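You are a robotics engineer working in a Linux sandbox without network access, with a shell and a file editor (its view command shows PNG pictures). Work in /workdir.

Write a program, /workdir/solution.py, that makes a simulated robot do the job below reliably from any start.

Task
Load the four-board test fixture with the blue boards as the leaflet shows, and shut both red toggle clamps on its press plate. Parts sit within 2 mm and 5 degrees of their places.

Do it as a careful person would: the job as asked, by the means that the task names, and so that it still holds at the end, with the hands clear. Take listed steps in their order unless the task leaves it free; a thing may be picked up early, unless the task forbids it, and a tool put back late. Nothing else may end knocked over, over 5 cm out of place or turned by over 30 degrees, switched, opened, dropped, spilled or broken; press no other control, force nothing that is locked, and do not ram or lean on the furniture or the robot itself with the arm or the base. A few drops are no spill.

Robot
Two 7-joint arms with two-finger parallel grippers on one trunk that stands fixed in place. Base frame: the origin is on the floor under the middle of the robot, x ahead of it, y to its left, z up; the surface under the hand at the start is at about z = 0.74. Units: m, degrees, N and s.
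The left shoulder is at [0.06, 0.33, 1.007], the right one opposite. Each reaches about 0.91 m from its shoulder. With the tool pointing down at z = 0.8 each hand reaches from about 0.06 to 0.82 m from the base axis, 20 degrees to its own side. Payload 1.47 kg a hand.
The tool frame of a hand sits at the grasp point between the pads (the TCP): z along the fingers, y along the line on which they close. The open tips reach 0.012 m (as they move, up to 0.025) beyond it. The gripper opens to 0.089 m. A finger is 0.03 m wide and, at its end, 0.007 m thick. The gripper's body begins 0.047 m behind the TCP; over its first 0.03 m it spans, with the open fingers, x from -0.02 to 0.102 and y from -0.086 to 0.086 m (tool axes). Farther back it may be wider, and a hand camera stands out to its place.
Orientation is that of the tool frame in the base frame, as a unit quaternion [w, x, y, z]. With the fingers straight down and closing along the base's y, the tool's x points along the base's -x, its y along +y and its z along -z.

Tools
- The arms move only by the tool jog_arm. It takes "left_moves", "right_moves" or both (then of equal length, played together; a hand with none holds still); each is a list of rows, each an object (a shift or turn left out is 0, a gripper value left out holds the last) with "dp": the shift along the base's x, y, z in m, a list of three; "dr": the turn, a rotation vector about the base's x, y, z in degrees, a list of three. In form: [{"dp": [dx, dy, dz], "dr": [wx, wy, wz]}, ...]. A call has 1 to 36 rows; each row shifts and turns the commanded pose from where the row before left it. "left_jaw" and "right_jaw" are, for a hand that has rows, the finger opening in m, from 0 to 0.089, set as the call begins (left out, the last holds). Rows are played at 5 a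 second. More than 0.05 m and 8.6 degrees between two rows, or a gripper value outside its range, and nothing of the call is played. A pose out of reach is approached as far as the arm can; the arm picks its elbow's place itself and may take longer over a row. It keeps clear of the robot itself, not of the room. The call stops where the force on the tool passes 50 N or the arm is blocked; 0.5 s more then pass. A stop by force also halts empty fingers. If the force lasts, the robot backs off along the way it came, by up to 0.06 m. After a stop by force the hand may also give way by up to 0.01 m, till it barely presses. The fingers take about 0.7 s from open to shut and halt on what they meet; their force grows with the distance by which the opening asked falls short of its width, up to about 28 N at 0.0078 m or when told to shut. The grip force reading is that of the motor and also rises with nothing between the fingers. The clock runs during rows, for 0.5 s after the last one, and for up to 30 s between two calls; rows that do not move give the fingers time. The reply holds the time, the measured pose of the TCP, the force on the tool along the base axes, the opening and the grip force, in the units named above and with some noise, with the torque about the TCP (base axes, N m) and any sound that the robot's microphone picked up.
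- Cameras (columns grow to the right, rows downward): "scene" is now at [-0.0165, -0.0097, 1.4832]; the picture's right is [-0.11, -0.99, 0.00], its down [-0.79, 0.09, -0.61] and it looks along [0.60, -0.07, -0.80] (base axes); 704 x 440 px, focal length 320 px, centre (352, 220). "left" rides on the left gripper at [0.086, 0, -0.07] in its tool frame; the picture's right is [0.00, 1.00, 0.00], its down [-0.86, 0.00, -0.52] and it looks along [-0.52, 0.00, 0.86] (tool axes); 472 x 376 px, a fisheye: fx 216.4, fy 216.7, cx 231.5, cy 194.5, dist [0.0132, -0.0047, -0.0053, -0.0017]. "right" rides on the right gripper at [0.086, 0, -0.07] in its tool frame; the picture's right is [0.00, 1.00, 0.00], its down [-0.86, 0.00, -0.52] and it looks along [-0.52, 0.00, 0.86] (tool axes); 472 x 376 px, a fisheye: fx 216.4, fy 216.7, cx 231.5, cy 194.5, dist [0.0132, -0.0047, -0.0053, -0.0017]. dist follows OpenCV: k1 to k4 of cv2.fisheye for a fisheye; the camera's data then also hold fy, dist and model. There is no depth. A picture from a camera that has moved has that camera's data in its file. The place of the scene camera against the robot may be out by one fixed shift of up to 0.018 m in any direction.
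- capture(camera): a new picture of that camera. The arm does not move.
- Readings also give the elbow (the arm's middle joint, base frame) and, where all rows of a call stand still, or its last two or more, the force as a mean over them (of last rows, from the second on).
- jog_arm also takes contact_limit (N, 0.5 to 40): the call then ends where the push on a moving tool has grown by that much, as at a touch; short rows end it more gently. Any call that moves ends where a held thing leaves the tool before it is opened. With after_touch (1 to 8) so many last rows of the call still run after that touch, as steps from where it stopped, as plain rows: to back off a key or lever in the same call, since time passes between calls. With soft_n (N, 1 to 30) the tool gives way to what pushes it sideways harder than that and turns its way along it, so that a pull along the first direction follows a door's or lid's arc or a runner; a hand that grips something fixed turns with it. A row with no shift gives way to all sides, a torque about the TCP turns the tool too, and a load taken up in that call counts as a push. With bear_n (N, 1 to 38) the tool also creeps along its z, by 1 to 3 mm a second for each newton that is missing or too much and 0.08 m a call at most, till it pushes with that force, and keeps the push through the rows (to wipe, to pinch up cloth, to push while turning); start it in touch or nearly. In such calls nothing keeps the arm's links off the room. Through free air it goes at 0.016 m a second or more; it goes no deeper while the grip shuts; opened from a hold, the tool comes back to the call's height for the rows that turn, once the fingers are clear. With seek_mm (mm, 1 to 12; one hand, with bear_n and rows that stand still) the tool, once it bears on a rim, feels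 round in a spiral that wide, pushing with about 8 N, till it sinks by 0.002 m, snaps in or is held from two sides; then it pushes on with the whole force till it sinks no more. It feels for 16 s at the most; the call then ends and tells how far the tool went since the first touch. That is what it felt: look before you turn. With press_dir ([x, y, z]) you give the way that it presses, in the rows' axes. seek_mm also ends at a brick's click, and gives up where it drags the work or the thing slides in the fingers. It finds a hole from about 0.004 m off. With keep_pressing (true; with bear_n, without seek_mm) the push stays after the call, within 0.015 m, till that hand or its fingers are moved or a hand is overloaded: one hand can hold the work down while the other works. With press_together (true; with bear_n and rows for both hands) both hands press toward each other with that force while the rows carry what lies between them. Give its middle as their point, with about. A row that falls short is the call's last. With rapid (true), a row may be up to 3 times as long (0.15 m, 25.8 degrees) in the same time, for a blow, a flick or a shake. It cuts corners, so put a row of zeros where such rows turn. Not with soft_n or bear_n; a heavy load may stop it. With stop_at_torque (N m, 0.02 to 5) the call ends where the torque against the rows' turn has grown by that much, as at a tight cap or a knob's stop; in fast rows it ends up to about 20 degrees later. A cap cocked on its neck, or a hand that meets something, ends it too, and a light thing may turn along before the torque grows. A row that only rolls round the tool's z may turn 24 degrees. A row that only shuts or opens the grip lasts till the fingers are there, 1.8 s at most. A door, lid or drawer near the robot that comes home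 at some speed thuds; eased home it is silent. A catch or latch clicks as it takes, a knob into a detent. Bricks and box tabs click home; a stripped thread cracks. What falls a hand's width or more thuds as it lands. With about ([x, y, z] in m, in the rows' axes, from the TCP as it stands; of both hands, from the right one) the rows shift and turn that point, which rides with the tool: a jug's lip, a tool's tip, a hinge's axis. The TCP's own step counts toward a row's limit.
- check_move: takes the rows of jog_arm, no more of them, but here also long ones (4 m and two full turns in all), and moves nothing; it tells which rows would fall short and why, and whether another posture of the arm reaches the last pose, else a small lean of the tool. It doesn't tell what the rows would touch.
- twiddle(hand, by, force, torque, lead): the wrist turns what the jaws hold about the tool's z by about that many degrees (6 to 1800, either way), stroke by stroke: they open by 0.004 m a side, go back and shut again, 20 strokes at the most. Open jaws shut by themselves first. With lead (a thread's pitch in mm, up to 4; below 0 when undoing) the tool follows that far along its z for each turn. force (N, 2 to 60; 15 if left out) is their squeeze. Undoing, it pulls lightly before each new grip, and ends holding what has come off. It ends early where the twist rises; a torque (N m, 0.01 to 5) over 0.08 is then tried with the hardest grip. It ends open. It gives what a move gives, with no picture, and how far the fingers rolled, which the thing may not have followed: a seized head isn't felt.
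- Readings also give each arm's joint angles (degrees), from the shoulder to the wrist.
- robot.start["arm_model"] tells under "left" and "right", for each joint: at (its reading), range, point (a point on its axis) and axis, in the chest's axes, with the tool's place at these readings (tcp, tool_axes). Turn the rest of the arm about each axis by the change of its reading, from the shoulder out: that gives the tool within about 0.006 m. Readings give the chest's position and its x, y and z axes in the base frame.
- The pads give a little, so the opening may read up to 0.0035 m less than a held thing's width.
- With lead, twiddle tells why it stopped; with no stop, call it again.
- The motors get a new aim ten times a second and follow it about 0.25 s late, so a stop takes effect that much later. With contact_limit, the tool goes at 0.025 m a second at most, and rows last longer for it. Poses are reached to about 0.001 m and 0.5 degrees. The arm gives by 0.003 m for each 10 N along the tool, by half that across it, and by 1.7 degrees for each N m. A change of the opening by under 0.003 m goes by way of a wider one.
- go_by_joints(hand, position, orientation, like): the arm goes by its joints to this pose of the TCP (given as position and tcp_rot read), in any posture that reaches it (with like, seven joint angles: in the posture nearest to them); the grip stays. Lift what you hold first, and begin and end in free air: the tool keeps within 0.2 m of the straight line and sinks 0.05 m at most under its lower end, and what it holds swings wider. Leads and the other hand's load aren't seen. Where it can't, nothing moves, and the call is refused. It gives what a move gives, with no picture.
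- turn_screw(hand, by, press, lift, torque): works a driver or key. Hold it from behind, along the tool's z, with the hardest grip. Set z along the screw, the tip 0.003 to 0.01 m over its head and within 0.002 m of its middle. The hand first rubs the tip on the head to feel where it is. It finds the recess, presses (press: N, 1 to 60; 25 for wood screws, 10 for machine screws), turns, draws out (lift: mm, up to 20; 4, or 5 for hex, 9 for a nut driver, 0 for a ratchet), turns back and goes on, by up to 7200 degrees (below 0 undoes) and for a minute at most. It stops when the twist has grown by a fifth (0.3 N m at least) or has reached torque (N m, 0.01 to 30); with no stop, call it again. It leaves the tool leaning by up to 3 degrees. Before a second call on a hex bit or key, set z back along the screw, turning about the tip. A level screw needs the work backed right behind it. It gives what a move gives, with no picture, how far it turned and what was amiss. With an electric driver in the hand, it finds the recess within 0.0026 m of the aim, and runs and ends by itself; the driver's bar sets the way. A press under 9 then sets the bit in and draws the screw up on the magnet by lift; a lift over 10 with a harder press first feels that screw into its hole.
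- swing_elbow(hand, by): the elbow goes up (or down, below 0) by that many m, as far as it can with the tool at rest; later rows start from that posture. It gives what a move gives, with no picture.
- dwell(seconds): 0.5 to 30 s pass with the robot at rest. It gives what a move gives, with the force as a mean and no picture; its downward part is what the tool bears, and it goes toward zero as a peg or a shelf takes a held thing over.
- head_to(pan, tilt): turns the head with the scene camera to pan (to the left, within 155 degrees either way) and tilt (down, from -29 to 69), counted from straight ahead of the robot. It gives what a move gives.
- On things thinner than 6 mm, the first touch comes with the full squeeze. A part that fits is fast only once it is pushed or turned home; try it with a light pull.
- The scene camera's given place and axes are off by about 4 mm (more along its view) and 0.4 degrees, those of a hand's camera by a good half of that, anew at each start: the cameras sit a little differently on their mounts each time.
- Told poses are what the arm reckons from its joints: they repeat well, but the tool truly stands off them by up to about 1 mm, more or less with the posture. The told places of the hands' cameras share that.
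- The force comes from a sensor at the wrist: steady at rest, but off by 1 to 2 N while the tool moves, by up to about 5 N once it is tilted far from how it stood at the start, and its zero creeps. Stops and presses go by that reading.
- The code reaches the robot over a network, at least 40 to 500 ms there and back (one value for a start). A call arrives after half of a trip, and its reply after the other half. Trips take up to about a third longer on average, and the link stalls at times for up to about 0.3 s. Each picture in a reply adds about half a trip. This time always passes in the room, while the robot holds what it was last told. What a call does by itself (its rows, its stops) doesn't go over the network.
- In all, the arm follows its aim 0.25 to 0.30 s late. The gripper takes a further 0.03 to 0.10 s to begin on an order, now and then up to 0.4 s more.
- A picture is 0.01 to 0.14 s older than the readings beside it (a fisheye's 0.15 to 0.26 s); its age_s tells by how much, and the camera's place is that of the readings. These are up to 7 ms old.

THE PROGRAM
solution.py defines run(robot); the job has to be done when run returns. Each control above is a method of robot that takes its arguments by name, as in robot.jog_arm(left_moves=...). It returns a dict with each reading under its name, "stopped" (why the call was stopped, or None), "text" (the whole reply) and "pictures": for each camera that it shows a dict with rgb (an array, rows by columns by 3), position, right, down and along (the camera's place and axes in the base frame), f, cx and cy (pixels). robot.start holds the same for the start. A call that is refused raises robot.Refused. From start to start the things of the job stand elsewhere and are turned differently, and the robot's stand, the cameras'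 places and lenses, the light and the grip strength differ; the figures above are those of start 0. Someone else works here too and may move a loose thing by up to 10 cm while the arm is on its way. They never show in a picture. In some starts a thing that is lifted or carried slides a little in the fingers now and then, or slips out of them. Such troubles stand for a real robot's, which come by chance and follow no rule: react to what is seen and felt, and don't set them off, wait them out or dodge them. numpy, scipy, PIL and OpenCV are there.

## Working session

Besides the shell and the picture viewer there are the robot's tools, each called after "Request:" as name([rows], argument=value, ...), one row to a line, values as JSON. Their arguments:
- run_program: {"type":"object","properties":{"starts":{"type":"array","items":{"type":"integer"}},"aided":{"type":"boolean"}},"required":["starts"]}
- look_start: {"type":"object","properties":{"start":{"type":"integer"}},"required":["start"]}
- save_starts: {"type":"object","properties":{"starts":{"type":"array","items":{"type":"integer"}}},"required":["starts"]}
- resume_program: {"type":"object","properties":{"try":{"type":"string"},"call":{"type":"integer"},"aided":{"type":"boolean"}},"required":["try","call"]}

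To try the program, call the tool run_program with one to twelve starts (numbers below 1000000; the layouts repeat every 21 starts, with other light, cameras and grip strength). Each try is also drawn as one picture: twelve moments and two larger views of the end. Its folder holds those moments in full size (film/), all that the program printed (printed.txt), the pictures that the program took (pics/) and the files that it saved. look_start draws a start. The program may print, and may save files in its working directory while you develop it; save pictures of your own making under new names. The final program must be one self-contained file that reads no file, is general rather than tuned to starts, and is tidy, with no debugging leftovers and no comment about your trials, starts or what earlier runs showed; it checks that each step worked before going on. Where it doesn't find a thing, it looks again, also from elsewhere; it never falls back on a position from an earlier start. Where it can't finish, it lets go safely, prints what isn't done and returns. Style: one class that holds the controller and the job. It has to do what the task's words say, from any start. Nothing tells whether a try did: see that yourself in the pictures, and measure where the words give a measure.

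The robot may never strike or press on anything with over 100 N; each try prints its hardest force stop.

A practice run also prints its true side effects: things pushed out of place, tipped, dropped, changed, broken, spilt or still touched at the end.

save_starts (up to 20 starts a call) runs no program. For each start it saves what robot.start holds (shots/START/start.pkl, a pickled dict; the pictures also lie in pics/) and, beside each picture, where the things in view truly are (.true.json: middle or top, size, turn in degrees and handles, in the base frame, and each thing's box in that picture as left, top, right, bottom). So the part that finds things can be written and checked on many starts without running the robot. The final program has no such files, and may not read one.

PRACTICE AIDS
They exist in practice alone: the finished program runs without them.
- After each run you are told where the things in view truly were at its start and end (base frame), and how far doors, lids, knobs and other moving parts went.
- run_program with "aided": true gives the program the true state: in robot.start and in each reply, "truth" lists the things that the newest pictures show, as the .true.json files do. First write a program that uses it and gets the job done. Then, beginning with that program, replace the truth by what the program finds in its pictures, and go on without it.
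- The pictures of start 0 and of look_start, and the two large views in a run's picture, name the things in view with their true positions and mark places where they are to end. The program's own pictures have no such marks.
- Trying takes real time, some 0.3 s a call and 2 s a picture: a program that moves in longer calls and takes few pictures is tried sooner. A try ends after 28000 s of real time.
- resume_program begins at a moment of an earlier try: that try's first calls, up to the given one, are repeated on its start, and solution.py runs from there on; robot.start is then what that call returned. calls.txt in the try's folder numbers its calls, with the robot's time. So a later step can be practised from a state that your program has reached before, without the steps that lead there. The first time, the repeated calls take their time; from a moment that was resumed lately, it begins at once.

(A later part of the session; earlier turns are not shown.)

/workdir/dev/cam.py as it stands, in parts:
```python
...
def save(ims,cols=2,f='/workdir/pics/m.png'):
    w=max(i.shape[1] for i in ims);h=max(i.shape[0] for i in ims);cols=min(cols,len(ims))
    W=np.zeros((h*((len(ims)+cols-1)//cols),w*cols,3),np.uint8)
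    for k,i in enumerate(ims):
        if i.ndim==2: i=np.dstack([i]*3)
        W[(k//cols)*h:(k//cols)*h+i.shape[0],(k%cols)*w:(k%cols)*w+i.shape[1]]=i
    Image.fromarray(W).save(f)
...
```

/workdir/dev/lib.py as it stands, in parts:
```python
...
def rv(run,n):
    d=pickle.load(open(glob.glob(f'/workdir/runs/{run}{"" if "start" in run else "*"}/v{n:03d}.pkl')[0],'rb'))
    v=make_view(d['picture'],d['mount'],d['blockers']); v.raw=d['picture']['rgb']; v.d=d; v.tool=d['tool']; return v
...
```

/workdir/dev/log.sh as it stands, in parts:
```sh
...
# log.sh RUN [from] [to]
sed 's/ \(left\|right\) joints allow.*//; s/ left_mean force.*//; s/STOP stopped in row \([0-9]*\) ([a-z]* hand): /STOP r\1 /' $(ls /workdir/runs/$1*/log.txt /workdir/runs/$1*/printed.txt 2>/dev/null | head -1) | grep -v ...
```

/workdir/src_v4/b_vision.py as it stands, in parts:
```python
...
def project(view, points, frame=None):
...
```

Request:
run_program(starts=[112,120,121,122,123,124,125,126,127,128,129,130])

```text
start 112: the program ran to its end; ended at 466 s after 203 calls; force stops 0; side effects: none; picture: runs/022_start112/film.png
truly, at the start (base frame, m): guide post middle [0.758, -0.325, 0.78], turned 90.0 degrees; guide post middle [0.758, -0.375, 0.78], turned 90.0 degrees; probe nest middle [0.669, 0.32, 0.752], turned -173.0 degrees; timer board middle [0.345, -0.063, 0.749], turned -176.0 degrees; timer board middle [0.382, 0.027, 0.749], turned 107.0 degrees; timer board middle [0.491, -0.078, 0.758], turned 32.0 degrees; timer board middle [0.404, -0.16, 0.749], turned -86.0 degrees; press plate middle [0.548, -0.435, 0.772], turned -157.0 degrees; first clamp bar middle [0.638, 0.088, 0.871], turned to 88.0 degrees (shut 0.0, open 88.0); first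 toggle clamp middle [0.638, 0.127, 0.854], turned to 58.0 degrees (shut 0.0, open 58.0); second clamp bar middle [0.638, -0.188, 0.871], turned to 88.0 degrees (shut 0.0, open 88.0); second toggle clamp middle [0.638, -0.227, 0.854], turned to 58.0 degrees (shut 0.0, open 58.0)
truly, at the end (base frame, m): guide post middle [0.69, 0.056, 0.8], turned 104.0 degrees; guide post middle [0.69, -0.156, 0.8], turned 59.0 degrees; probe nest middle [0.638, -0.051, 0.794], turned -90.0 degrees; timer board middle [0.607, 0.001, 0.802], turned -89.0 degrees; timer board middle [0.669, -0.102, 0.802], turned -90.0 degrees; timer board middle [0.607, -0.103, 0.802], turned -90.0 degrees; timer board middle [0.669, 0.001, 0.802], turned -90.0 degrees; press plate middle [0.638, -0.05, 0.819], turned -90.0 degrees; second toggle clamp middle [0.638, -0.185, 0.877], turned to -0.0 degrees (shut 0.0, open 58.0); second clamp bar middle [0.638, -0.163, 0.835], turned to 0.0 degrees (shut 0.0, open 88.0); first toggle clamp middle [0.638, 0.085, 0.877], turned to -0.0 degrees (shut 0.0, open 58.0)
truly, parts that move: first clamp bar turns from 0 (shut) to 88 (open) degrees: 88 at the start, 0 to 88 on the way, 0 at the end; first toggle clamp turns from 0 (shut) to 58 (open) degrees: 58 at the start, -0 to 58 on the way, -0 at the end; second clamp bar turns from 0 (shut) to 88 (open) degrees: 88 at the start, 0 to 88 on the way, 0 at the end; second toggle clamp turns from 0 (shut) to 58 (open) degrees: 58 at the start, -0 to 58 on the way, -0 at the end
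#203 The fixture is loaded and both clamps are shut.
#203 cpu 43.61730168

start 120: the program ran to its end; ended at 427 s after 183 calls; force stops 0; side effects: none; picture: runs/022_start120/film.png
truly, at the start (base frame, m): guide post middle [0.808, -0.275, 0.78], turned 90.0 degrees; guide post middle [0.808, -0.325, 0.78], turned 90.0 degrees; probe nest middle [0.549, 0.376, 0.752], turned 114.0 degrees; timer board middle [0.498, 0.117, 0.754], turned -122.0 degrees; timer board middle [0.719, 0.242, 0.749], turned -61.0 degrees; timer board middle [0.549, -0.136, 0.758], turned 14.0 degrees; timer board middle [0.421, -0.107, 0.749], turned -119.0 degrees; press plate middle [0.477, -0.309, 0.772], turned 161.0 degrees; second clamp bar middle [0.688, -0.138, 0.871], turned to 88.0 degrees (shut 0.0, open 88.0); first clamp bar middle [0.688, 0.138, 0.871], turned to 88.0 degrees (shut 0.0, open 88.0); second toggle clamp middle [0.688, -0.177, 0.854], turned to 58.0 degrees (shut 0.0, open 58.0); first toggle clamp middle [0.688, 0.178, 0.854], turned to 58.0 degrees (shut 0.0, open 58.0)
truly, at the end (base frame, m): guide post middle [0.74, -0.106, 0.8], turned 91.0 degrees; guide post middle [0.74, 0.106, 0.8], turned 121.0 degrees; probe nest middle [0.688, 0.001, 0.794], turned -90.0 degrees; timer board middle [0.657, -0.051, 0.802], turned -90.0 degrees; timer board middle [0.719, -0.051, 0.802], turned -89.0 degrees; timer board middle [0.719, 0.053, 0.802], turned -90.0 degrees; timer board middle [0.657, 0.052, 0.802], turned -90.0 degrees; press plate middle [0.688, 0.0, 0.819], turned -90.0 degrees; first toggle clamp middle [0.688, 0.135, 0.877], turned to -0.0 degrees (shut 0.0, open 58.0); second toggle clamp middle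 [0.688, -0.135, 0.877], turned to -0.0 degrees (shut 0.0, open 58.0)
truly, parts that move: second clamp bar turns from 0 (shut) to 88 (open) degrees: 88 at the start, 0 to 88 on the way, 0 at the end; first clamp bar turns from 0 (shut) to 88 (open) degrees: 88 at the start, 0 to 88 on the way, 0 at the end; second toggle clamp turns from 0 (shut) to 58 (open) degrees: 58 at the start, -0 to 58 on the way, -0 at the end; first toggle clamp turns from 0 (shut) to 58 (open) degrees: 58 at the start, -0 to 58 on the way, -0 at the end
#73 Trouble: the board is no longer where it was.
#183 The fixture is loaded and both clamps are shut.
#183 cpu 37.503495308

start 121: the program ran to its end; ended at 481 s after 227 calls; force stops 0; side effects: none; picture: runs/022_start121/film.png
truly, at the start (base frame, m): guide post middle [0.758, -0.175, 0.78], turned 90.0 degrees; guide post middle [0.758, -0.225, 0.78], turned 90.0 degrees; probe nest middle [0.666, 0.47, 0.752], turned -98.0 degrees; timer board middle [0.418, 0.354, 0.749], turned -34.0 degrees; timer board middle [0.449, 0.032, 0.754], turned -68.0 degrees; timer board middle [0.354, 0.025, 0.749], turned -2.0 degrees; timer board middle [0.476, 0.167, 0.757], turned -158.0 degrees; press plate middle [0.577, -0.276, 0.772], turned 160.0 degrees; second clamp bar middle [0.638, -0.038, 0.871], turned to 88.0 degrees (shut 0.0, open 88.0); second toggle clamp middle [0.638, -0.077, 0.854], turned to 58.0 degrees (shut 0.0, open 58.0); first clamp bar middle [0.638, 0.238, 0.871], turned to 88.0 degrees (shut 0.0, open 88.0); first toggle clamp middle [0.638, 0.277, 0.854], turned to 58.0 degrees (shut 0.0, open 58.0); leaflet middle [0.85, 0.112, 0.873], turned -88.0 degrees
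truly, at the end (base frame, m): guide post middle [0.69, 0.206, 0.8], turned 91.0 degrees; probe nest middle [0.638, 0.1, 0.794], turned -90.0 degrees; timer board middle [0.669, 0.047, 0.802], turned -90.0 degrees; timer board middle [0.607, 0.151, 0.802], turned -90.0 degrees; timer board middle [0.669, 0.151, 0.802], turned -90.0 degrees; timer board middle [0.607, 0.047, 0.802], turned -90.0 degrees; press plate middle [0.639, 0.1, 0.819], turned -90.0 degrees; first toggle clamp middle [0.638, 0.235, 0.877], turned to -0.0 degrees (shut 0.0, open 58.0); first clamp bar middle [0.638, 0.213, 0.835], turned to 0.0 degrees (shut 0.0, open 88.0)
truly, parts that move: second clamp bar turns from 0 (shut) to 88 (open) degrees: 88 at the start, 0 to 88 on the way, 0 at the end; second toggle clamp turns from 0 (shut) to 58 (open) degrees: 58 at the start, -0 to 58 on the way, -0 at the end; first clamp bar turns from 0 (shut) to 88 (open) degrees: 88 at the start, 0 to 88 on the way, 0 at the end; first toggle clamp turns from 0 (shut) to 58 (open) degrees: 58 at the start, -0 to 58 on the way, -0 at the end
#139 Trouble: the fingers missed the board.
#227 The fixture is loaded and both clamps are shut.
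#227 cpu 36.904695824

start 122: the program ran to its end; ended at 426 s after 184 calls; force stops 0; side effects: none; picture: runs/022_start122/film.png
truly, at the start (base frame, m): guide post middle [0.808, -0.375, 0.78], turned 90.0 degrees; guide post middle [0.808, -0.425, 0.78], turned 90.0 degrees; probe nest middle [0.687, 0.184, 0.752], turned 4.0 degrees; timer board middle [0.458, 0.05, 0.749], turned 164.0 degrees; timer board middle [0.547, -0.038, 0.758], turned 52.0 degrees; timer board middle [0.554, -0.183, 0.758], turned -122.0 degrees; timer board middle [0.418, -0.139, 0.749], turned -66.0 degrees; press plate middle [0.596, -0.363, 0.772], turned 162.0 degrees; second clamp bar middle [0.688, -0.238, 0.871], turned to 88.0 degrees (shut 0.0, open 88.0); second toggle clamp middle [0.688, -0.277, 0.854], turned to 58.0 degrees (shut 0.0, open 58.0); first clamp bar middle [0.688, 0.038, 0.871], turned to 88.0 degrees (shut 0.0, open 88.0); first toggle clamp middle [0.688, 0.078, 0.854], turned to 58.0 degrees (shut 0.0, open 58.0)
truly, at the end (base frame, m): guide post middle [0.74, 0.006, 0.801], turned 150.0 degrees; guide post middle [0.74, -0.206, 0.801], turned 91.0 degrees; probe nest middle [0.688, -0.1, 0.794], turned -90.0 degrees; timer board middle [0.719, -0.152, 0.802], turned -90.0 degrees; timer board middle [0.719, -0.048, 0.802], turned -90.0 degrees; timer board middle [0.657, -0.152, 0.802], turned -90.0 degrees; timer board middle [0.657, -0.048, 0.802], turned -90.0 degrees; press plate middle [0.687, -0.099, 0.819], turned -90.0 degrees; second toggle clamp middle [0.688, -0.235, 0.877], turned to -0.0 degrees (shut 0.0, open 58.0); second clamp bar middle [0.688, -0.213, 0.835], turned to 0.0 degrees (shut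 0.0, open 88.0)
truly, parts that move: second clamp bar turns from 0 (shut) to 88 (open) degrees: 88 at the start, 0 to 88 on the way, 0 at the end; second toggle clamp turns from 0 (shut) to 58 (open) degrees: 58 at the start, -0 to 58 on the way, -0 at the end; first clamp bar turns from 0 (shut) to 88 (open) degrees: 88 at the start, 0 to 88 on the way, 0 at the end; first toggle clamp turns from 0 (shut) to 58 (open) degrees: 58 at the start, -0 to 58 on the way, -0 at the end
#184 The fixture is loaded and both clamps are shut.
#184 cpu 40.949913045

start 123: the program ran to its end; ended at 400 s after 177 calls; force stops 0; side effects: none; picture: runs/022_start123/film.png
truly, at the start (base frame, m): guide post middle [0.758, -0.275, 0.78], turned 90.0 degrees; guide post middle [0.758, -0.325, 0.78], turned 90.0 degrees; probe nest middle [0.532, 0.337, 0.752], turned -32.0 degrees; timer board middle [0.526, 0.091, 0.754], turned -94.0 degrees; timer board middle [0.38, -0.123, 0.749], turned 60.0 degrees; timer board middle [0.394, 0.104, 0.749], turned -53.0 degrees; timer board middle [0.494, -0.124, 0.758], turned -125.0 degrees; press plate middle [0.433, -0.321, 0.772], turned 13.0 degrees; second clamp bar middle [0.638, -0.138, 0.871], turned to 88.0 degrees (shut 0.0, open 88.0); second toggle clamp middle [0.638, -0.177, 0.854], turned to 58.0 degrees (shut 0.0, open 58.0); first clamp bar middle [0.638, 0.138, 0.871], turned to 88.0 degrees (shut 0.0, open 88.0); first toggle clamp middle [0.638, 0.178, 0.854], turned to 58.0 degrees (shut 0.0, open 58.0)
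truly, at the end (base frame, m): guide post middle [0.69, 0.106, 0.801], turned 103.0 degrees; guide post middle [0.69, -0.106, 0.801], turned 46.0 degrees; probe nest middle [0.639, -0.001, 0.794], turned -90.0 degrees; timer board middle [0.67, -0.053, 0.802], turned -90.0 degrees; timer board middle [0.607, 0.052, 0.802], turned -90.0 degrees; timer board middle [0.669, 0.051, 0.802], turned -90.0 degrees; timer board middle [0.607, -0.053, 0.802], turned -90.0 degrees; press plate middle [0.638, -0.002, 0.819], turned -90.0 degrees; first toggle clamp middle [0.638, 0.135, 0.877], turned to -0.0 degrees (shut 0.0, open 58.0); second toggle clamp middle [0.638, -0.135, 0.877], turned to -0.0 degrees (shut 0.0, open 58.0); first clamp bar middle [0.638, 0.113, 0.835], turned to 0.0 degrees (shut 0.0, open 88.0); second clamp bar middle [0.638, -0.113, 0.835], turned to 0.0 degrees (shut 0.0, open 88.0)
truly, parts that move: second clamp bar turns from 0 (shut) to 88 (open) degrees: 88 at the start, 0 to 88 on the way, 0 at the end; second toggle clamp turns from 0 (shut) to 58 (open) degrees: 58 at the start, -0 to 58 on the way, -0 at the end; first clamp bar turns from 0 (shut) to 88 (open) degrees: 88 at the start, 0 to 88 on the way, 0 at the end; first toggle clamp turns from 0 (shut) to 58 (open) degrees: 58 at the start, -0 to 58 on the way, -0 at the end
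#177 The fixture is loaded and both clamps are shut.
#177 cpu 42.252432089

start 124: the program ran to its end; ended at 402 s after 186 calls; force stops 0; side effects: none; picture: runs/022_start124/film.png
truly, at the start (base frame, m): guide post middle [0.758, -0.175, 0.78], turned 90.0 degrees; guide post middle [0.758, -0.225, 0.78], turned 90.0 degrees; probe nest middle [0.608, 0.447, 0.752], turned 92.0 degrees; timer board middle [0.356, 0.166, 0.749], turned 63.0 degrees; timer board middle [0.476, 0.192, 0.757], turned 84.0 degrees; timer board middle [0.511, 0.013, 0.757], turned -80.0 degrees; timer board middle [0.401, -0.066, 0.749], turned -107.0 degrees; press plate middle [0.546, -0.282, 0.772], turned 140.0 degrees; first clamp bar middle [0.638, 0.238, 0.871], turned to 88.0 degrees (shut 0.0, open 88.0); first toggle clamp middle [0.638, 0.278, 0.854], turned to 58.0 degrees (shut 0.0, open 58.0); second clamp bar middle [0.638, -0.038, 0.871], turned to 88.0 degrees (shut 0.0, open 88.0); second toggle clamp middle [0.638, -0.077, 0.854], turned to 58.0 degrees (shut 0.0, open 58.0)
truly, at the end (base frame, m): guide post middle [0.69, 0.206, 0.8], turned 90.0 degrees; probe nest middle [0.637, 0.1, 0.794], turned -90.0 degrees; timer board middle [0.606, 0.048, 0.802], turned -90.0 degrees; timer board middle [0.668, 0.049, 0.802], turned -90.0 degrees; timer board middle [0.606, 0.152, 0.802], turned -90.0 degrees; timer board middle [0.668, 0.152, 0.802], turned -90.0 degrees; press plate middle [0.638, 0.1, 0.819], turned -90.0 degrees; first toggle clamp middle [0.638, 0.235, 0.877], turned to -0.0 degrees (shut 0.0, open 58.0); first clamp bar middle [0.638, 0.213, 0.835], turned to 0.0 degrees (shut 0.0, open 88.0)
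truly, parts that move: first clamp bar turns from 0 (shut) to 88 (open) degrees: 88 at the start, 0 to 88 on the way, 0 at the end; first toggle clamp turns from 0 (shut) to 58 (open) degrees: 58 at the start, -0 to 58 on the way, -0 at the end; second clamp bar turns from 0 (shut) to 88 (open) degrees: 88 at the start, 0 to 88 on the way, 0 at the end; second toggle clamp turns from 0 (shut) to 58 (open) degrees: 58 at the start, -0 to 58 on the way, -0 at the end
#186 The fixture is loaded and both clamps are shut.
#186 cpu 37.742500428

start 125: the program ran to its end; ended at 495 s after 195 calls; force stops 0; side effects: none; picture: runs/022_start125/film.png
truly, at the start (base frame, m): guide post middle [0.808, -0.225, 0.78], turned 90.0 degrees; guide post middle [0.808, -0.275, 0.78], turned 90.0 degrees; probe nest middle [0.58, 0.448, 0.752], turned -76.0 degrees; timer board middle [0.474, 0.23, 0.749], turned 121.0 degrees; timer board middle [0.571, 0.169, 0.755], turned 75.0 degrees; timer board middle [0.446, 0.117, 0.749], turned 31.0 degrees; timer board middle [0.512, -0.049, 0.755], turned 56.0 degrees; press plate middle [0.588, -0.31, 0.772], turned 73.0 degrees; first clamp bar middle [0.688, 0.188, 0.871], turned to 88.0 degrees (shut 0.0, open 88.0); second clamp bar middle [0.688, -0.088, 0.871], turned to 88.0 degrees (shut 0.0, open 88.0); first toggle clamp middle [0.688, 0.228, 0.854], turned to 58.0 degrees (shut 0.0, open 58.0); second toggle clamp middle [0.688, -0.127, 0.854], turned to 58.0 degrees (shut 0.0, open 58.0)
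truly, at the end (base frame, m): guide post middle [0.74, -0.056, 0.8], turned 76.0 degrees; guide post middle [0.74, 0.156, 0.8], turned 105.0 degrees; probe nest middle [0.688, 0.05, 0.794], turned -90.0 degrees; timer board middle [0.657, -0.001, 0.802], turned -90.0 degrees; timer board middle [0.719, -0.001, 0.802], turned -90.0 degrees; timer board middle [0.657, 0.102, 0.802], turned -90.0 degrees; timer board middle [0.719, 0.103, 0.802], turned -90.0 degrees; press plate middle [0.688, 0.05, 0.819], turned -90.0 degrees; first toggle clamp middle [0.688, 0.185, 0.877], turned to -0.0 degrees (shut 0.0, open 58.0)
truly, parts that move: first clamp bar turns from 0 (shut) to 88 (open) degrees: 88 at the start, 0 to 88 on the way, 0 at the end; second clamp bar turns from 0 (shut) to 88 (open) degrees: 88 at the start, 0 to 88 on the way, 0 at the end; first toggle clamp turns from 0 (shut) to 58 (open) degrees: 58 at the start, -0 to 58 on the way, -0 at the end; second toggle clamp turns from 0 (shut) to 58 (open) degrees: 58 at the start, -0 to 58 on the way, -0 at the end
#195 The fixture is loaded and both clamps are shut.
#195 cpu 49.84427866

start 126: the program ran to its end; ended at 409 s after 180 calls; force stops 0; side effects: none; picture: runs/022_start126/film.png
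truly, at the start (base frame, m): guide post middle [0.758, -0.325, 0.78], turned 90.0 degrees; guide post middle [0.758, -0.375, 0.78], turned 90.0 degrees; probe nest middle [0.572, 0.298, 0.752], turned 142.0 degrees; timer board middle [0.369, -0.109, 0.749], turned -90.0 degrees; timer board middle [0.356, -0.209, 0.749], turned -170.0 degrees; timer board middle [0.349, -0.004, 0.749], turned 110.0 degrees; timer board middle [0.474, -0.047, 0.757], turned -132.0 degrees; press plate middle [0.579, -0.439, 0.772], turned -96.0 degrees; second clamp bar middle [0.638, -0.188, 0.871], turned to 88.0 degrees (shut 0.0, open 88.0); second toggle clamp middle [0.638, -0.227, 0.854], turned to 58.0 degrees (shut 0.0, open 58.0); first clamp bar middle [0.638, 0.088, 0.871], turned to 88.0 degrees (shut 0.0, open 88.0); first toggle clamp middle [0.638, 0.128, 0.854], turned to 58.0 degrees (shut 0.0, open 58.0)
truly, at the end (base frame, m): guide post middle [0.69, 0.056, 0.8], turned 148.0 degrees; guide post middle [0.69, -0.156, 0.8], turned 76.0 degrees; probe nest middle [0.638, -0.049, 0.794], turned -90.0 degrees; timer board middle [0.607, -0.101, 0.802], turned -90.0 degrees; timer board middle [0.669, -0.101, 0.802], turned -90.0 degrees; timer board middle [0.607, 0.003, 0.802], turned -90.0 degrees; timer board middle [0.669, 0.003, 0.802], turned -90.0 degrees; press plate middle [0.638, -0.049, 0.819], turned -90.0 degrees; second toggle clamp middle [0.638, -0.185, 0.877], turned to -0.0 degrees (shut 0.0, open 58.0); second clamp bar middle [0.638, -0.163, 0.835], turned to 0.0 degrees (shut 0.0, open 88.0); first toggle clamp middle [0.638, 0.085, 0.877], turned to -0.0 degrees (shut 0.0, open 58.0)
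truly, parts that move: second clamp bar turns from 0 (shut) to 88 (open) degrees: 88 at the start, 0 to 88 on the way, 0 at the end; second toggle clamp turns from 0 (shut) to 58 (open) degrees: 58 at the start, -0 to 58 on the way, -0 at the end; first clamp bar turns from 0 (shut) to 88 (open) degrees: 88 at the start, 0 to 88 on the way, 0 at the end; first toggle clamp turns from 0 (shut) to 58 (open) degrees: 58 at the start, -0 to 58 on the way, -0 at the end
#61 Trouble: the probe nest slipped out of the fingers.
#180 The fixture is loaded and both clamps are shut.
#180 cpu 35.666351201

start 127: the program ran to its end; ended at 471 s after 204 calls; force stops 0; side effects: none; picture: runs/022_start127/film.png
truly, at the start (base frame, m): guide post middle [0.758, -0.275, 0.78], turned 90.0 degrees; guide post middle [0.758, -0.325, 0.78], turned 90.0 degrees; probe nest middle [0.525, 0.39, 0.752], turned 158.0 degrees; timer board middle [0.564, 0.221, 0.749], turned -91.0 degrees; timer board middle [0.358, -0.006, 0.749], turned 8.0 degrees; timer board middle [0.649, 0.233, 0.749], turned -17.0 degrees; timer board middle [0.496, -0.04, 0.758], turned -130.0 degrees; press plate middle [0.502, -0.337, 0.772], turned -152.0 degrees; first clamp bar middle [0.638, 0.138, 0.871], turned to 88.0 degrees (shut 0.0, open 88.0); first toggle clamp middle [0.638, 0.178, 0.854], turned to 58.0 degrees (shut 0.0, open 58.0); second clamp bar middle [0.638, -0.138, 0.871], turned to 88.0 degrees (shut 0.0, open 88.0); second toggle clamp middle [0.638, -0.177, 0.854], turned to 58.0 degrees (shut 0.0, open 58.0)
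truly, at the end (base frame, m): guide post middle [0.69, 0.106, 0.8], turned 105.0 degrees; probe nest middle [0.637, 0.0, 0.794], turned -90.0 degrees; timer board middle [0.668, -0.052, 0.802], turned -89.0 degrees; timer board middle [0.606, -0.052, 0.802], turned -90.0 degrees; timer board middle [0.606, 0.052, 0.802], turned -90.0 degrees; timer board middle [0.668, 0.052, 0.802], turned -90.0 degrees; press plate middle [0.638, 0.0, 0.819], turned -90.0 degrees; first toggle clamp middle [0.638, 0.135, 0.877], turned to -0.0 degrees (shut 0.0, open 58.0); second toggle clamp middle [0.638, -0.135, 0.877], turned to -0.0 degrees (shut 0.0, open 58.0); first clamp bar middle [0.638, 0.113, 0.835], turned to 0.0 degrees (shut 0.0, open 88.0); second clamp bar middle [0.638, -0.113, 0.835], turned to 0.0 degrees (shut 0.0, open 88.0)
truly, parts that move: first clamp bar turns from 0 (shut) to 88 (open) degrees: 88 at the start, 0 to 88 on the way, 0 at the end; first toggle clamp turns from 0 (shut) to 58 (open) degrees: 58 at the start, -0 to 58 on the way, -0 at the end; second clamp bar turns from 0 (shut) to 88 (open) degrees: 88 at the start, 0 to 88 on the way, 0 at the end; second toggle clamp turns from 0 (shut) to 58 (open) degrees: 58 at the start, -0 to 58 on the way, -0 at the end
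#90 Trouble: the fingers missed the board.
#204 The fixture is loaded and both clamps are shut.
#204 cpu 52.117885369

start 128: the program ran to its end; ended at 454 s after 209 calls; force stops 0; side effects: none; picture: runs/022_start128/film.png
truly, at the start (base frame, m): guide post middle [0.808, -0.325, 0.78], turned 90.0 degrees; guide post middle [0.808, -0.375, 0.78], turned 90.0 degrees; probe nest middle [0.59, 0.299, 0.752], turned -6.0 degrees; timer board middle [0.432, 0.156, 0.749], turned 12.0 degrees; timer board middle [0.496, 0.055, 0.754], turned 59.0 degrees; timer board middle [0.734, -0.294, 0.749], turned 21.0 degrees; timer board middle [0.428, -0.067, 0.749], turned -7.0 degrees; press plate middle [0.537, -0.403, 0.772], turned 58.0 degrees; first clamp bar middle [0.688, 0.088, 0.871], turned to 88.0 degrees (shut 0.0, open 88.0); first toggle clamp middle [0.688, 0.128, 0.854], turned to 58.0 degrees (shut 0.0, open 58.0)
truly, at the end (base frame, m): guide post middle [0.74, 0.056, 0.8], turned 139.0 degrees; probe nest middle [0.688, -0.051, 0.794], turned -90.0 degrees; timer board middle [0.657, -0.102, 0.802], turned -90.0 degrees; timer board middle [0.718, -0.102, 0.802], turned -90.0 degrees; timer board middle [0.718, 0.002, 0.802], turned -90.0 degrees; timer board middle [0.656, 0.001, 0.802], turned -90.0 degrees; press plate middle [0.688, -0.05, 0.819], turned -90.0 degrees; second toggle clamp middle [0.688, -0.185, 0.877], turned to -0.0 degrees (shut 0.0, open 58.0)
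truly, parts that move: first clamp bar turns from 0 (shut) to 88 (open) degrees: 88 at the start, 0 to 88 on the way, 0 at the end; first toggle clamp turns from 0 (shut) to 58 (open) degrees: 58 at the start, -0 to 58 on the way, -0 at the end; second toggle clamp turns from 0 (shut) to 58 (open) degrees: 58 at the start, -0 to 58 on the way, -0 at the end; second clamp bar turns from 0 (shut) to 88 (open) degrees: 88 at the start, 0 to 88 on the way, 0 at the end
#144 Trouble: the board is no longer where it was.
#209 The fixture is loaded and both clamps are shut.
#209 cpu 35.24047968

start 129: the program ran to its end; ended at 404 s after 185 calls; force stops 0; side effects: none; picture: runs/022_start129/film.png
truly, at the start (base frame, m): guide post middle [0.758, -0.325, 0.78], turned 90.0 degrees; guide post middle [0.758, -0.375, 0.78], turned 90.0 degrees; probe nest middle [0.558, 0.302, 0.752], turned 18.0 degrees; timer board middle [0.493, 0.047, 0.758], turned -89.0 degrees; timer board middle [0.4, -0.263, 0.749], turned -28.0 degrees; timer board middle [0.404, -0.103, 0.749], turned -155.0 degrees; timer board middle [0.381, 0.043, 0.749], turned 40.0 degrees; press plate middle [0.58, -0.431, 0.772], turned -75.0 degrees; second clamp bar middle [0.638, -0.188, 0.871], turned to 88.0 degrees (shut 0.0, open 88.0); second toggle clamp middle [0.638, -0.227, 0.854], turned to 58.0 degrees (shut 0.0, open 58.0); first clamp bar middle [0.638, 0.088, 0.871], turned to 88.0 degrees (shut 0.0, open 88.0); first toggle clamp middle [0.638, 0.128, 0.854], turned to 58.0 degrees (shut 0.0, open 58.0)
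truly, at the end (base frame, m): guide post middle [0.69, 0.057, 0.8], turned 121.0 degrees; guide post middle [0.69, -0.155, 0.8], turned -150.0 degrees; probe nest middle [0.639, -0.049, 0.794], turned -90.0 degrees; timer board middle [0.607, -0.101, 0.802], turned -90.0 degrees; timer board middle [0.669, -0.101, 0.802], turned -90.0 degrees; timer board middle [0.607, 0.003, 0.802], turned -90.0 degrees; timer board middle [0.669, 0.003, 0.802], turned -90.0 degrees; press plate middle [0.638, -0.05, 0.819], turned -90.0 degrees; second toggle clamp middle [0.638, -0.185, 0.877], turned to -0.0 degrees (shut 0.0, open 58.0); second clamp bar middle [0.638, -0.163, 0.835], turned to 0.0 degrees (shut 0.0, open 88.0); first toggle clamp middle [0.638, 0.085, 0.877], turned to -0.0 degrees (shut 0.0, open 58.0)
truly, parts that move: second clamp bar turns from 0 (shut) to 88 (open) degrees: 88 at the start, 0 to 88 on the way, 0 at the end; second toggle clamp turns from 0 (shut) to 58 (open) degrees: 58 at the start, -0 to 58 on the way, -0 at the end; first clamp bar turns from 0 (shut) to 88 (open) degrees: 88 at the start, 0 to 88 on the way, 0 at the end; first toggle clamp turns from 0 (shut) to 58 (open) degrees: 58 at the start, -0 to 58 on the way, -0 at the end
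#65 Trouble: the probe nest is no longer where it was.
#67 Trouble: the probe nest is no longer where it was.
#185 The fixture is loaded and both clamps are shut.
#185 cpu 39.038624009

start 130: the program ran to its end; ended at 1629 s after 350 calls; force stops 0; side effects: none; picture: runs/022_start130/film.png
truly, at the start (base frame, m): guide post middle [0.758, -0.325, 0.78], turned 90.0 degrees; guide post middle [0.758, -0.375, 0.78], turned 90.0 degrees; probe nest middle [0.588, 0.299, 0.752], turned 147.0 degrees; timer board middle [0.489, 0.007, 0.758], turned -92.0 degrees; timer board middle [0.318, -0.091, 0.749], turned -91.0 degrees; timer board middle [0.482, -0.079, 0.758], turned -15.0 degrees; timer board middle [0.668, -0.293, 0.749], turned 10.0 degrees; press plate middle [0.597, -0.453, 0.772], turned 170.0 degrees; second toggle clamp middle [0.638, -0.227, 0.854], turned to 58.0 degrees (shut 0.0, open 58.0); second clamp bar middle [0.638, -0.188, 0.871], turned to 88.0 degrees (shut 0.0, open 88.0); first clamp bar middle [0.638, 0.088, 0.871], turned to 88.0 degrees (shut 0.0, open 88.0); first toggle clamp middle [0.638, 0.128, 0.854], turned to 58.0 degrees (shut 0.0, open 58.0)
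truly, at the end (base frame, m): guide post middle [0.69, 0.057, 0.801], turned 149.0 degrees; guide post middle [0.69, -0.156, 0.8], turned 6.0 degrees; probe nest middle [0.637, -0.05, 0.794], turned -90.0 degrees; timer board middle [0.606, 0.003, 0.802], turned -90.0 degrees; timer board middle [0.606, -0.101, 0.802], turned -90.0 degrees; timer board middle [0.52, 0.028, 0.753], turned -180.0 degrees; timer board middle [0.668, -0.102, 0.802], turned -90.0 degrees; press plate middle [0.597, -0.453, 0.772], turned 170.0 degrees; second toggle clamp middle [0.638, -0.227, 0.854], turned to 58.0 degrees (shut 0.0, open 58.0); second clamp bar middle [0.638, -0.188, 0.871], turned to 88.0 degrees (shut 0.0, open 88.0); first toggle clamp middle [0.638, 0.128, 0.854], turned to 58.0 degrees (shut 0.0, open 58.0); first clamp bar middle [0.638, 0.088, 0.871], turned to 88.0 degrees (shut 0.0, open 88.0)
truly, parts that move: second toggle clamp turns from 0 (shut) to 58 (open) degrees: 58 at the start, 58 to 58 on the way, 58 at the end; second clamp bar turns from 0 (shut) to 88 (open) degrees: 88 at the start, 88 to 88 on the way, 88 at the end; first clamp bar turns from 0 (shut) to 88 (open) degrees: 88 at the start, 88 to 88 on the way, 88 at the end; first toggle clamp turns from 0 (shut) to 58 (open) degrees: 58 at the start, 58 to 58 on the way, 58 at the end
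#110 Trouble: the board slipped out of the fingers.
#122 Trouble: the board slipped out of the fingers.
#126 Trouble: there is no way to grasp the board.
#134 Trouble: there is no way to grasp the board.
#140 Trouble: there is no way to grasp the board.
#144 Trouble: there is no way to grasp the board.
#150 Trouble: the board is no longer where it was.
#221 Trouble: there is no way to grasp the board.
#225 Trouble: there is no way to grasp the board.
#233 Trouble: there is no way to grasp the board.
#241 Trouble: there is no way to grasp the board.
#248 Trouble: there is no way to grasp the board.
#252 Trouble: there is no way to grasp the board.
#279 Trouble: the board is stuck.
#285 Trouble: there is no way to grasp the board.
#310 Trouble: there is no way to grasp the board.
#333 Trouble: there is no way to grasp the board.
#339 Trouble: there is no way to grasp the board.
#343 Trouble: there is no way to grasp the board.
#349 Trouble: there is no way to grasp the board.
#350 Not done: board not in place; press plate not in place; left clamp not shut; right clamp not shut
#350 cpu 920.968523949
```

```bash
cd /workdir && grep -v '^      off' runs/022_start130/log.txt | awk '/^  #[0-9]+/{n=substr($1,2)+0} n>=103&&n<=152' | sed 's/ \(left\|right\) joints allow.*//; s/ left_mean force.*//; s/ j\[[-0-9 ]*\]//; s/  */ /g' | grep -v 'plan.*cost' | awk '!/plan.*None/ || c++<6' | cut -c1-140 | head -130
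```

```text
 #103 t262.2 jog l r5 {} -> [603.7 2. 873.6] w36.0 F[-1.0, 0.5, 0.4]
 #104 picture v33 left
 fit board v[33] q0.75 n128 [605.8 1.8 793.2] yaw -90.52 lean 1.40 moved [-0.1 -1.7 0.1] [-0.5 0.3 0.2]
 fit probe nest v[33] q0.78 n171 [636. -49.9 781.4] yaw -90.25 lean 0.10 moved [ 0.2 -1.2 -0.3] [ 0. -0. 0.1]
== install board (call 104)
== pick board (call 104)
 #105 t266.9 jog l r9 {'left_jaw': 0.028} -> [479.1 -78.8 825.8] w28.0 F[0.0, 0.2, -0.1]
 #106 picture v34 left
 fit board v[34] q0.79 n150 [481.5 -79.2 749. ] yaw -15.68 lean 1.03 moved [2.4 0.7 4.4] [ 0.8 -0.8 -1.1]
 #107 t270.5 jog l r11 {'contact_limit': 6} -> [480.7 -78.5 785.6] w28.0 F[-1.1, -0.1, 0.2]
 #108 t272.0 jog l r2 {'left_jaw': 0} -> [480.7 -78.5 785.7] w16.0 F[-0.6, 0.0, 0.2]
 #109 t275.1 jog l r11 {'contact_limit': 20} -> [479.7 -78.1 830.7] w16.0 F[-0.7, 0.2, -0.4]
== place board (call 109)
 #110 t278.6 jog l r36 {} -> [526.1 -57.7 868.3] w0.0 F[-0.8, 0.1, 0.0] STOP stopped in row 14 (left hand): the held thing left the tool; th
Trouble: the board slipped out of the fingers.
== search board (call 110)
 #111 t280.4 jog l r4 {'left_jaw': 0.089} -> [527.9 -55.3 935.9] w88.8 F[-0.3, 0.4, 0.2]
 #112 picture v35 left
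 fit board v[35] q0.79 n154 [497.8 -71.3 748. ] yaw 11.21 lean 1.27 moved [5.7 4.8 8. ] [ 0.8 -1. 1.2]
== inspect (call 112)
 #113 t284.2 jog l r9 {'left_jaw': 0.089} -> [610.4 -12.5 904. ] w88.8 F[-0.7, -0.2, -0.3]
 #114 picture v36 left
 fit probe nest v[36] q0.91 n243 [636.5 -49.8 781. ] yaw -90.43 lean 0.39 moved [ 0. -0.6 -0.7] [-0.2 -0.3 -0.1]
 fit fixture v[36] q0.92 n118 [636.5 -49.4 781.9] yaw -90.22 lean 0.01 moved [-0.5 -0.6 -0.1] [-0. 0. -0.1]
 fit board v[36] q0.92 n179 [ 604.9 -101.3 793.6] yaw -90.60 lean 0.98 moved [ 0.1 -1. 0.7] [ 0.6 0.1 -0.1]
 fit probe nest v[36] q0.91 n243 [636.5 -49.8 781. ] yaw -90.43 lean 0.39 moved [-0. 0. -0.] [-0. -0. -0.]
 fit board v[36] q0.77 n150 [605.9 0.7 794.6] yaw -90.87 lean 1.54 moved [1.1 0.1 1.3] [ 0.1 -0.1 -0.3]
 fit probe nest v[36] q0.91 n243 [636.5 -49.8 781. ] yaw -90.43 lean 0.39 moved [-0. 0. -0.] [-0. -0. -0.]
 #115 t288.7 jog l r14 {'left_jaw': 0.089} -> [591.2 -31.1 902.4] w88.8 F[-0.5, 0.2, -0.6]
 #116 picture v37 left
 fit board v[37] q0.72 n139 [606.3 1.5 793.6] yaw -90.38 lean 1.25 moved [-0.8 0.4 -1. ] [-2.6 -0.6 0.5]
 fit probe nest v[37] q0.93 n248 [636.4 -50.3 780.9] yaw -90.31 lean 0.38 moved [ 0.5 -0.1 -0.1] [0. 0. 0.1]
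== install board (call 116)
== pick board (call 116)
 #117 t292.8 jog l r8 {'left_jaw': 0.028} -> [497.1 -72.1 828. ] w27.6 F[-0.6, -0.1, -0.3]
 #118 picture v38 left
 fit board v[38] q0.82 n145 [498. -71.2 749.7] yaw 11.06 lean 1.04 moved [0.3 0.1 1.7] [-0.1 0.2 -0.1]
 #119 t296.3 jog l r11 {'contact_limit': 6} -> [498. -71.7 784.4] w27.6 F[-0.2, -0.2, 0.5]
 #120 t298.0 jog l r2 {'left_jaw': 0} -> [498. -71.7 784.7] w16.0 F[-0.3, -0.1, 0.2]
 #121 t301.1 jog l r11 {'contact_limit': 20} -> [497.7 -71.8 829.7] w16.0 F[-1.3, 0.2, -0.3]
== place board (call 121)
 #122 t303.8 jog l r20 {} -> [554. -47.2 865.8] w0.0 F[-0.8, 1.0, -0.1] STOP stopped in row 9 (left hand): the held thing left the tool; the
Trouble: the board slipped out of the fingers.
== search board (call 122)
 #123 t306.0 jog l r6 {'left_jaw': 0.089} -> [514.4 -18.4 929.1] w88.8 F[-0.3, 0.4, 0.4]
 #124 picture v39 left
 fit board v[39] q0.51 n99 [516.2 30.6 750.6] yaw 0.57 lean 9.78 moved [ 5.2 -3.4 10.6] [ 9.5 -2.4 0.8]
 fit board v[39] q0.50 n97 [516.2 30.6 750.6] yaw 0.87 lean 12.28 moved [ 4.2 -0.7 6. ] [-7.9 -1.6 1.4]
 fit board v[39] q0.50 n97 [516.2 30.5 750.9] yaw 0.65 lean 11.13 moved [ 2.6 -1.6 12.9] [-1.3 -0.7 -0.1]
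 fit board v[39] q0.50 n97 [516.2 30.5 750.9] yaw 0.65 lean 11.13 moved [ 2.6 -1.6 12.9] [-1.3 -0.7 -0.1]
 fit board v[39] q0.65 n58 [ 613.1 -112.1 771.8] yaw -107.90 lean 43.33 moved [ 5.2 14.1 22.8] [-1.8 -3.2 7.3]
 fit board v[39] q0.70 n64 [ 612.5 -114.8 771. ] yaw -110.57 lean 54.50 moved [8. 1.5 7.8] [-1. -4.8 2.4]
 fit board v[39] q0.71 n62 [ 613.6 -115.1 770.9] yaw -114.27 lean 57.01 moved [7.8 4.1 8.1] [-1.6 3.2 1.8]
== inspect (call 124)
 #125 t331.2 jog l r5 {'left_jaw': 0.089} -> [593.6 -22.6 901.9] w88.8 F[-0.6, 0.1, -0.2]
 #126 picture v40 left
 fit probe nest v[40] q0.92 n244 [636.4 -49.9 780.9] yaw -90.38 lean 0.38 moved [ 0.1 -0.1 -0.1] [ 0.2 -0.1 0.1]
 fit fixture v[40] q0.99 n151 [637. -49.9 782. ] yaw -90.13 lean 0.03 moved [ 0. -0.2 0. ] [ 0. -0. 0.]
 fit board v[40] q0.76 n141 [ 605.4 -101.2 793.8] yaw -90.71 lean 0.93 moved [-0.1 0.4 0.2] [-1.8 0.1 -0.1]
 fit probe nest v[40] q0.92 n244 [636.4 -49.9 780.9] yaw -90.38 lean 0.38 moved [-0. -0. 0.] [-0. -0. -0.]
 fit board v[40] q0.78 n151 [606.3 1.6 793.4] yaw -90.43 lean 0.83 moved [-0.1 0. -0.2] [ 0.3 0.2 -0. ]
 fit probe nest v[40] q0.92 n244 [636.4 -49.9 780.9] yaw -90.38 lean 0.38 moved [-0. -0. 0.] [-0. -0. -0.]
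== install board (call 126)
 plan board at [ 613.6 -115.1 770.9] yaw -114.27 lean 57.01: None 0.2s
== shift_nearer board (call 126)
== shift_to board (call 126)
 plan board at [ 613.6 -115.1 770.9] yaw -114.27 lean 57.01: None 2.4s
== shift_to board (call 126)
 plan board at [ 613.6 -115.1 770.9] yaw -114.27 lean 57.01: None 2.5s
== make_room board (call 126)
Trouble: there is no way to grasp the board.
== search board (call 126)
 #127 t353.1 jog l r13 {'left_jaw': 0.089} -> [575.6 -88.8 930.8] w88.8 F[-0.7, 0.1, -0.4]
 #128 picture v41 left
 fit board v[41] q0.47 n83 [516.3 28.1 755.7] yaw -0.71 lean 7.01 moved [11.3 -2.9 15.7] [ 3.6 -6. -0.5]
 fit board v[41] q0.50 n88 [518.4 27. 760.4] yaw -0.43 lean 7.49 moved [11.1 -3.1 15.4] [ 1.2 -7.4 -0.3]
 fit board v[41] q0.51 n89 [518.9 26.8 761.6] yaw -0.48 lean 7.81 moved [ 7.3 -1.9 12.4] [-0.6 -0.4 -0. ]
 fit board v[41] q0.51 n89 [518.9 26.8 761.7] yaw -0.50 lean 7.89 moved [ 6.8 -1.9 11.3] [-0. -0.1 -0. ]
 fit board v[41] q0.30 n55 [612. -98.6 809.1] yaw -86.14 lean 42.29 moved [ 4. 50.4 50.5] [ 2. 1.8 -4.2]
 fit board v[41] q0.40 n56 [ 616.2 -103.7 800.7] yaw -90.79 lean 62.64 moved [ 1. 5.5 -0.6] [13.3 -2.9 1.8]
 fit board v[41] q0.41 n57 [ 616.5 -104.6 801.1] yaw -91.05 lean 64.97 moved [ 3.1 11. 6.5] [0.5 1.5 2.4]
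 #129 t380.6 jog l r17 {'left_jaw': 0.089} -> [ 340.3 349.9 1059.6] w88.8 F[-0.6, -0.4, -0.4]
 #130 t382.3 go_ l r0 {'hand': 'left'} -> [ 340.1 349.7 1059.5] w88.8 F[-0.9, -1.0, -0.4]
 #131 t387.2 jog r r20 {'right_jaw': 0.089} -> [ 615.4 -117.8 936.2] w88.4 F[0.0, 0.5, -0.1]
 #132 picture v42 right
 fit board v[42] q0.34 n43 [518.8 33.4 745.2] yaw -176.29 lean 13.59 moved [13.2 0.6 5.2] [-13.5 -2. 3.5]
 fit board v[42] q0.51 n42 [517.9 14.1 796.1] yaw 1.29 lean 15.37 moved [-14.5 -33.4 42. ] [ 4.9 -2.9 0.4]
 fit board v[42] q0.55 n42 [517.6 10.1 806.6] yaw 1.41 lean 18.86 moved [ 2.4 -14.2 19.4] [-3.6 0.7 0.4]
 fit board v[42] q0.54 n42 [517.7 10.5 805.4] yaw 1.32 lean 18.66 moved [ 2.2 -7.6 8.8] [ 0.3 -0.7 -0.3]
 fit board v[42] q0.71 n74 [ 615. -111.8 773.2] yaw -108.25 lean 44.17 moved [ 9.1 11.8 23.5] [-1.1 -3.8 7.3]
 fit board v[42] q0.71 n75 [ 614.8 -111.7 773.5] yaw -108.17 lean 44.41 moved [ 6.3 1.5 11.4] [-0.3 -0.5 0.3]
 fit board v[42] q0.71 n75 [ 614.8 -111.7 773.5] yaw -108.17 lean 44.41 moved [ 6.3 1.5 11.4] [-0.3 -0.5 0.3]
== inspect (call 132)
 #133 t411.1 jog r r5 {'right_jaw': 0.089} -> [653. -60.7 910.7] w88.4 F[-0.3, 0.5, 0.0]
 #134 picture v43 right
 fit probe nest v[43] q0.97 n257 [637.5 -50.4 781.7] yaw -90.14 lean 0.39 moved [0.4 0.5 0.8] [-0.3 0.5 0. ]
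 fit fixture v[43] q0.85 n122 [637.7 -49.9 782. ] yaw -90.00 lean 0.05 moved [-0.1 -0.1 -0. ] [-0. 0.1 -0.1]
 fit board v[43] q0.91 n171 [ 606.2 -101.8 793.3] yaw -90.06 lean 1.77 moved [ 0.4 0.1 -0.5] [ 2.6 -0.7 0.5]
 fit probe nest v[43] q0.97 n255 [637.5 -50.4 781.7] yaw -90.14 lean 0.39 moved [0. 0. 0.] [-0. 0. -0.]
 fit board v[43] q0.98 n191 [606.8 1.4 793.4] yaw -90.35 lean 0.82 moved [-0. -0. -0.] [ 1.4 0.9 -0.1]
 fit probe nest v[43] q0.97 n255 [637.5 -50.4 781.7] yaw -90.14 lean 0.39 moved [0. 0. 0.] [-0. 0. -0.]
== install board (call 134)
 plan board at [ 615. -111.8 773.2] yaw -108.25 lean 44.17: None 0.5s
== shift_nearer board (call 134)
== shift_to board (call 134)
 plan board at [ 615. -111.8 773.2] yaw -108.25 lean 44.17: None 7.1s
== shift_to board (call 134)
 plan board at [ 615. -111.8 773.2] yaw -108.25 lean 44.17: None 7.1s
== make_room board (call 134)
Trouble: there is no way to grasp the board.
== search board (call 134)
 #135 t442.1 jog r r4 {'right_jaw': 0.089} -> [ 616.7 -113.7 936.4] w88.4 F[-0.2, 0.2, 0.0]
 #136 picture v44 right
 fit board v[44] q0.47 n51 [518.7 32.2 746.5] yaw 0.07 lean 9.49 moved [-10.3 1.2 6.5] [ 5.6 -7.7 0.4]
 fit board v[44] q0.53 n57 [518.1 24.6 768.9] yaw 2.85 lean 43.61 moved [-11.4 10.6 21.6] [1.5 3.5 0.6]
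 fit board v[44] q0.53 n58 [518.1 28. 759.7] yaw 2.62 lean 37.94 moved [1.6 1.3 2.9] [ 2.3 -0.7 0.6]
 fit board v[44] q0.53 n58 [518.1 28. 759.7] yaw 2.62 lean 37.94 moved [1.6 1.3 2.9] [ 2.3 -0.7 0.6]
 fit board v[44] q0.66 n66 [ 614.9 -112.1 772.4] yaw -108.42 lean 44.04 moved [ 8.1 14. 21.8] [-1.1 -3.6 7. ]
 fit board v[44] q0.69 n70 [ 614.3 -112.2 773.4] yaw -108.67 lean 45.22 moved [ 7.2 0.8 11.5] [2.6 1.5 0.5]
 fit board v[44] q0.66 n77 [ 612.4 -112.9 778.4] yaw -112.03 lean 56.47 moved [11.8 1.3 13.1] [-0.7 -4.5 1.9]
== inspect (call 136)
 #137 t464.0 jog r r4 {'right_jaw': 0.089} -> [653.4 -60. 910.9] w88.4 F[-0.1, 0.2, 0.2]
 #138 picture v45 right
 fit probe nest v[45] q0.95 n251 [637.7 -50.5 781.5] yaw -90.11 lean 0.39 moved [ 0.1 0.2 -0.2] [-0. 0. 0.]
 fit fixture v[45] q0.89 n120 [637.9 -50.2 781.9] yaw -89.99 lean 0.04 moved [ 0.2 0.1 -0.1] [-0. 0. -0.]
 fit board v[45] q0.89 n163 [ 606.5 -101.9 793. ] yaw -89.99 lean 2.34 moved [ 0.1 0.2 -0.4] [0.6 0. 0.1]
 fit probe nest v[45] q0.96 n252 [637.7 -50.5 781.5] yaw -90.11 lean 0.39 moved [ 0. 0. -0.] [-0. 0. 0.]
 fit board v[45] q0.97 n189 [607. 1.3 793. ] yaw -90.39 lean 0.94 moved [ 0.1 0.2 -0.3] [ 0.2 -0.1 -0. ]
 fit probe nest v[45] q0.96 n252 [637.7 -50.5 781.5] yaw -90.11 lean 0.39 moved [ 0. 0. -0.] [-0. 0. 0.]
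 #139 t468.9 jog r r16 {'right_jaw': 0.089} -> [597.6 -79.9 902.5] w88.4 F[0.2, 0.1, -0.2]
```

```bash
cd /workdir && python - <<'E'
exec(open('/workdir/dev/lib.py').read())
ims=[]
for n in (39,41,42,44):
    v=rv('022_start130',n); px=project(v,np.array([[0.52,0.028,0.753]]))[0]
    im=cv2.resize((255*np.clip(v.rgb*0.5,0,1)**0.8).astype(np.uint8),None,fx=4,fy=4,interpolation=cv2.INTER_CUBIC)
    x,y=np.clip(px,(70,70),(400,300)).astype(int)*4
    ims.append(im[y-280:y+280,x-280:x+280])
save(ims,2)
E
```

```text
(no output)
```

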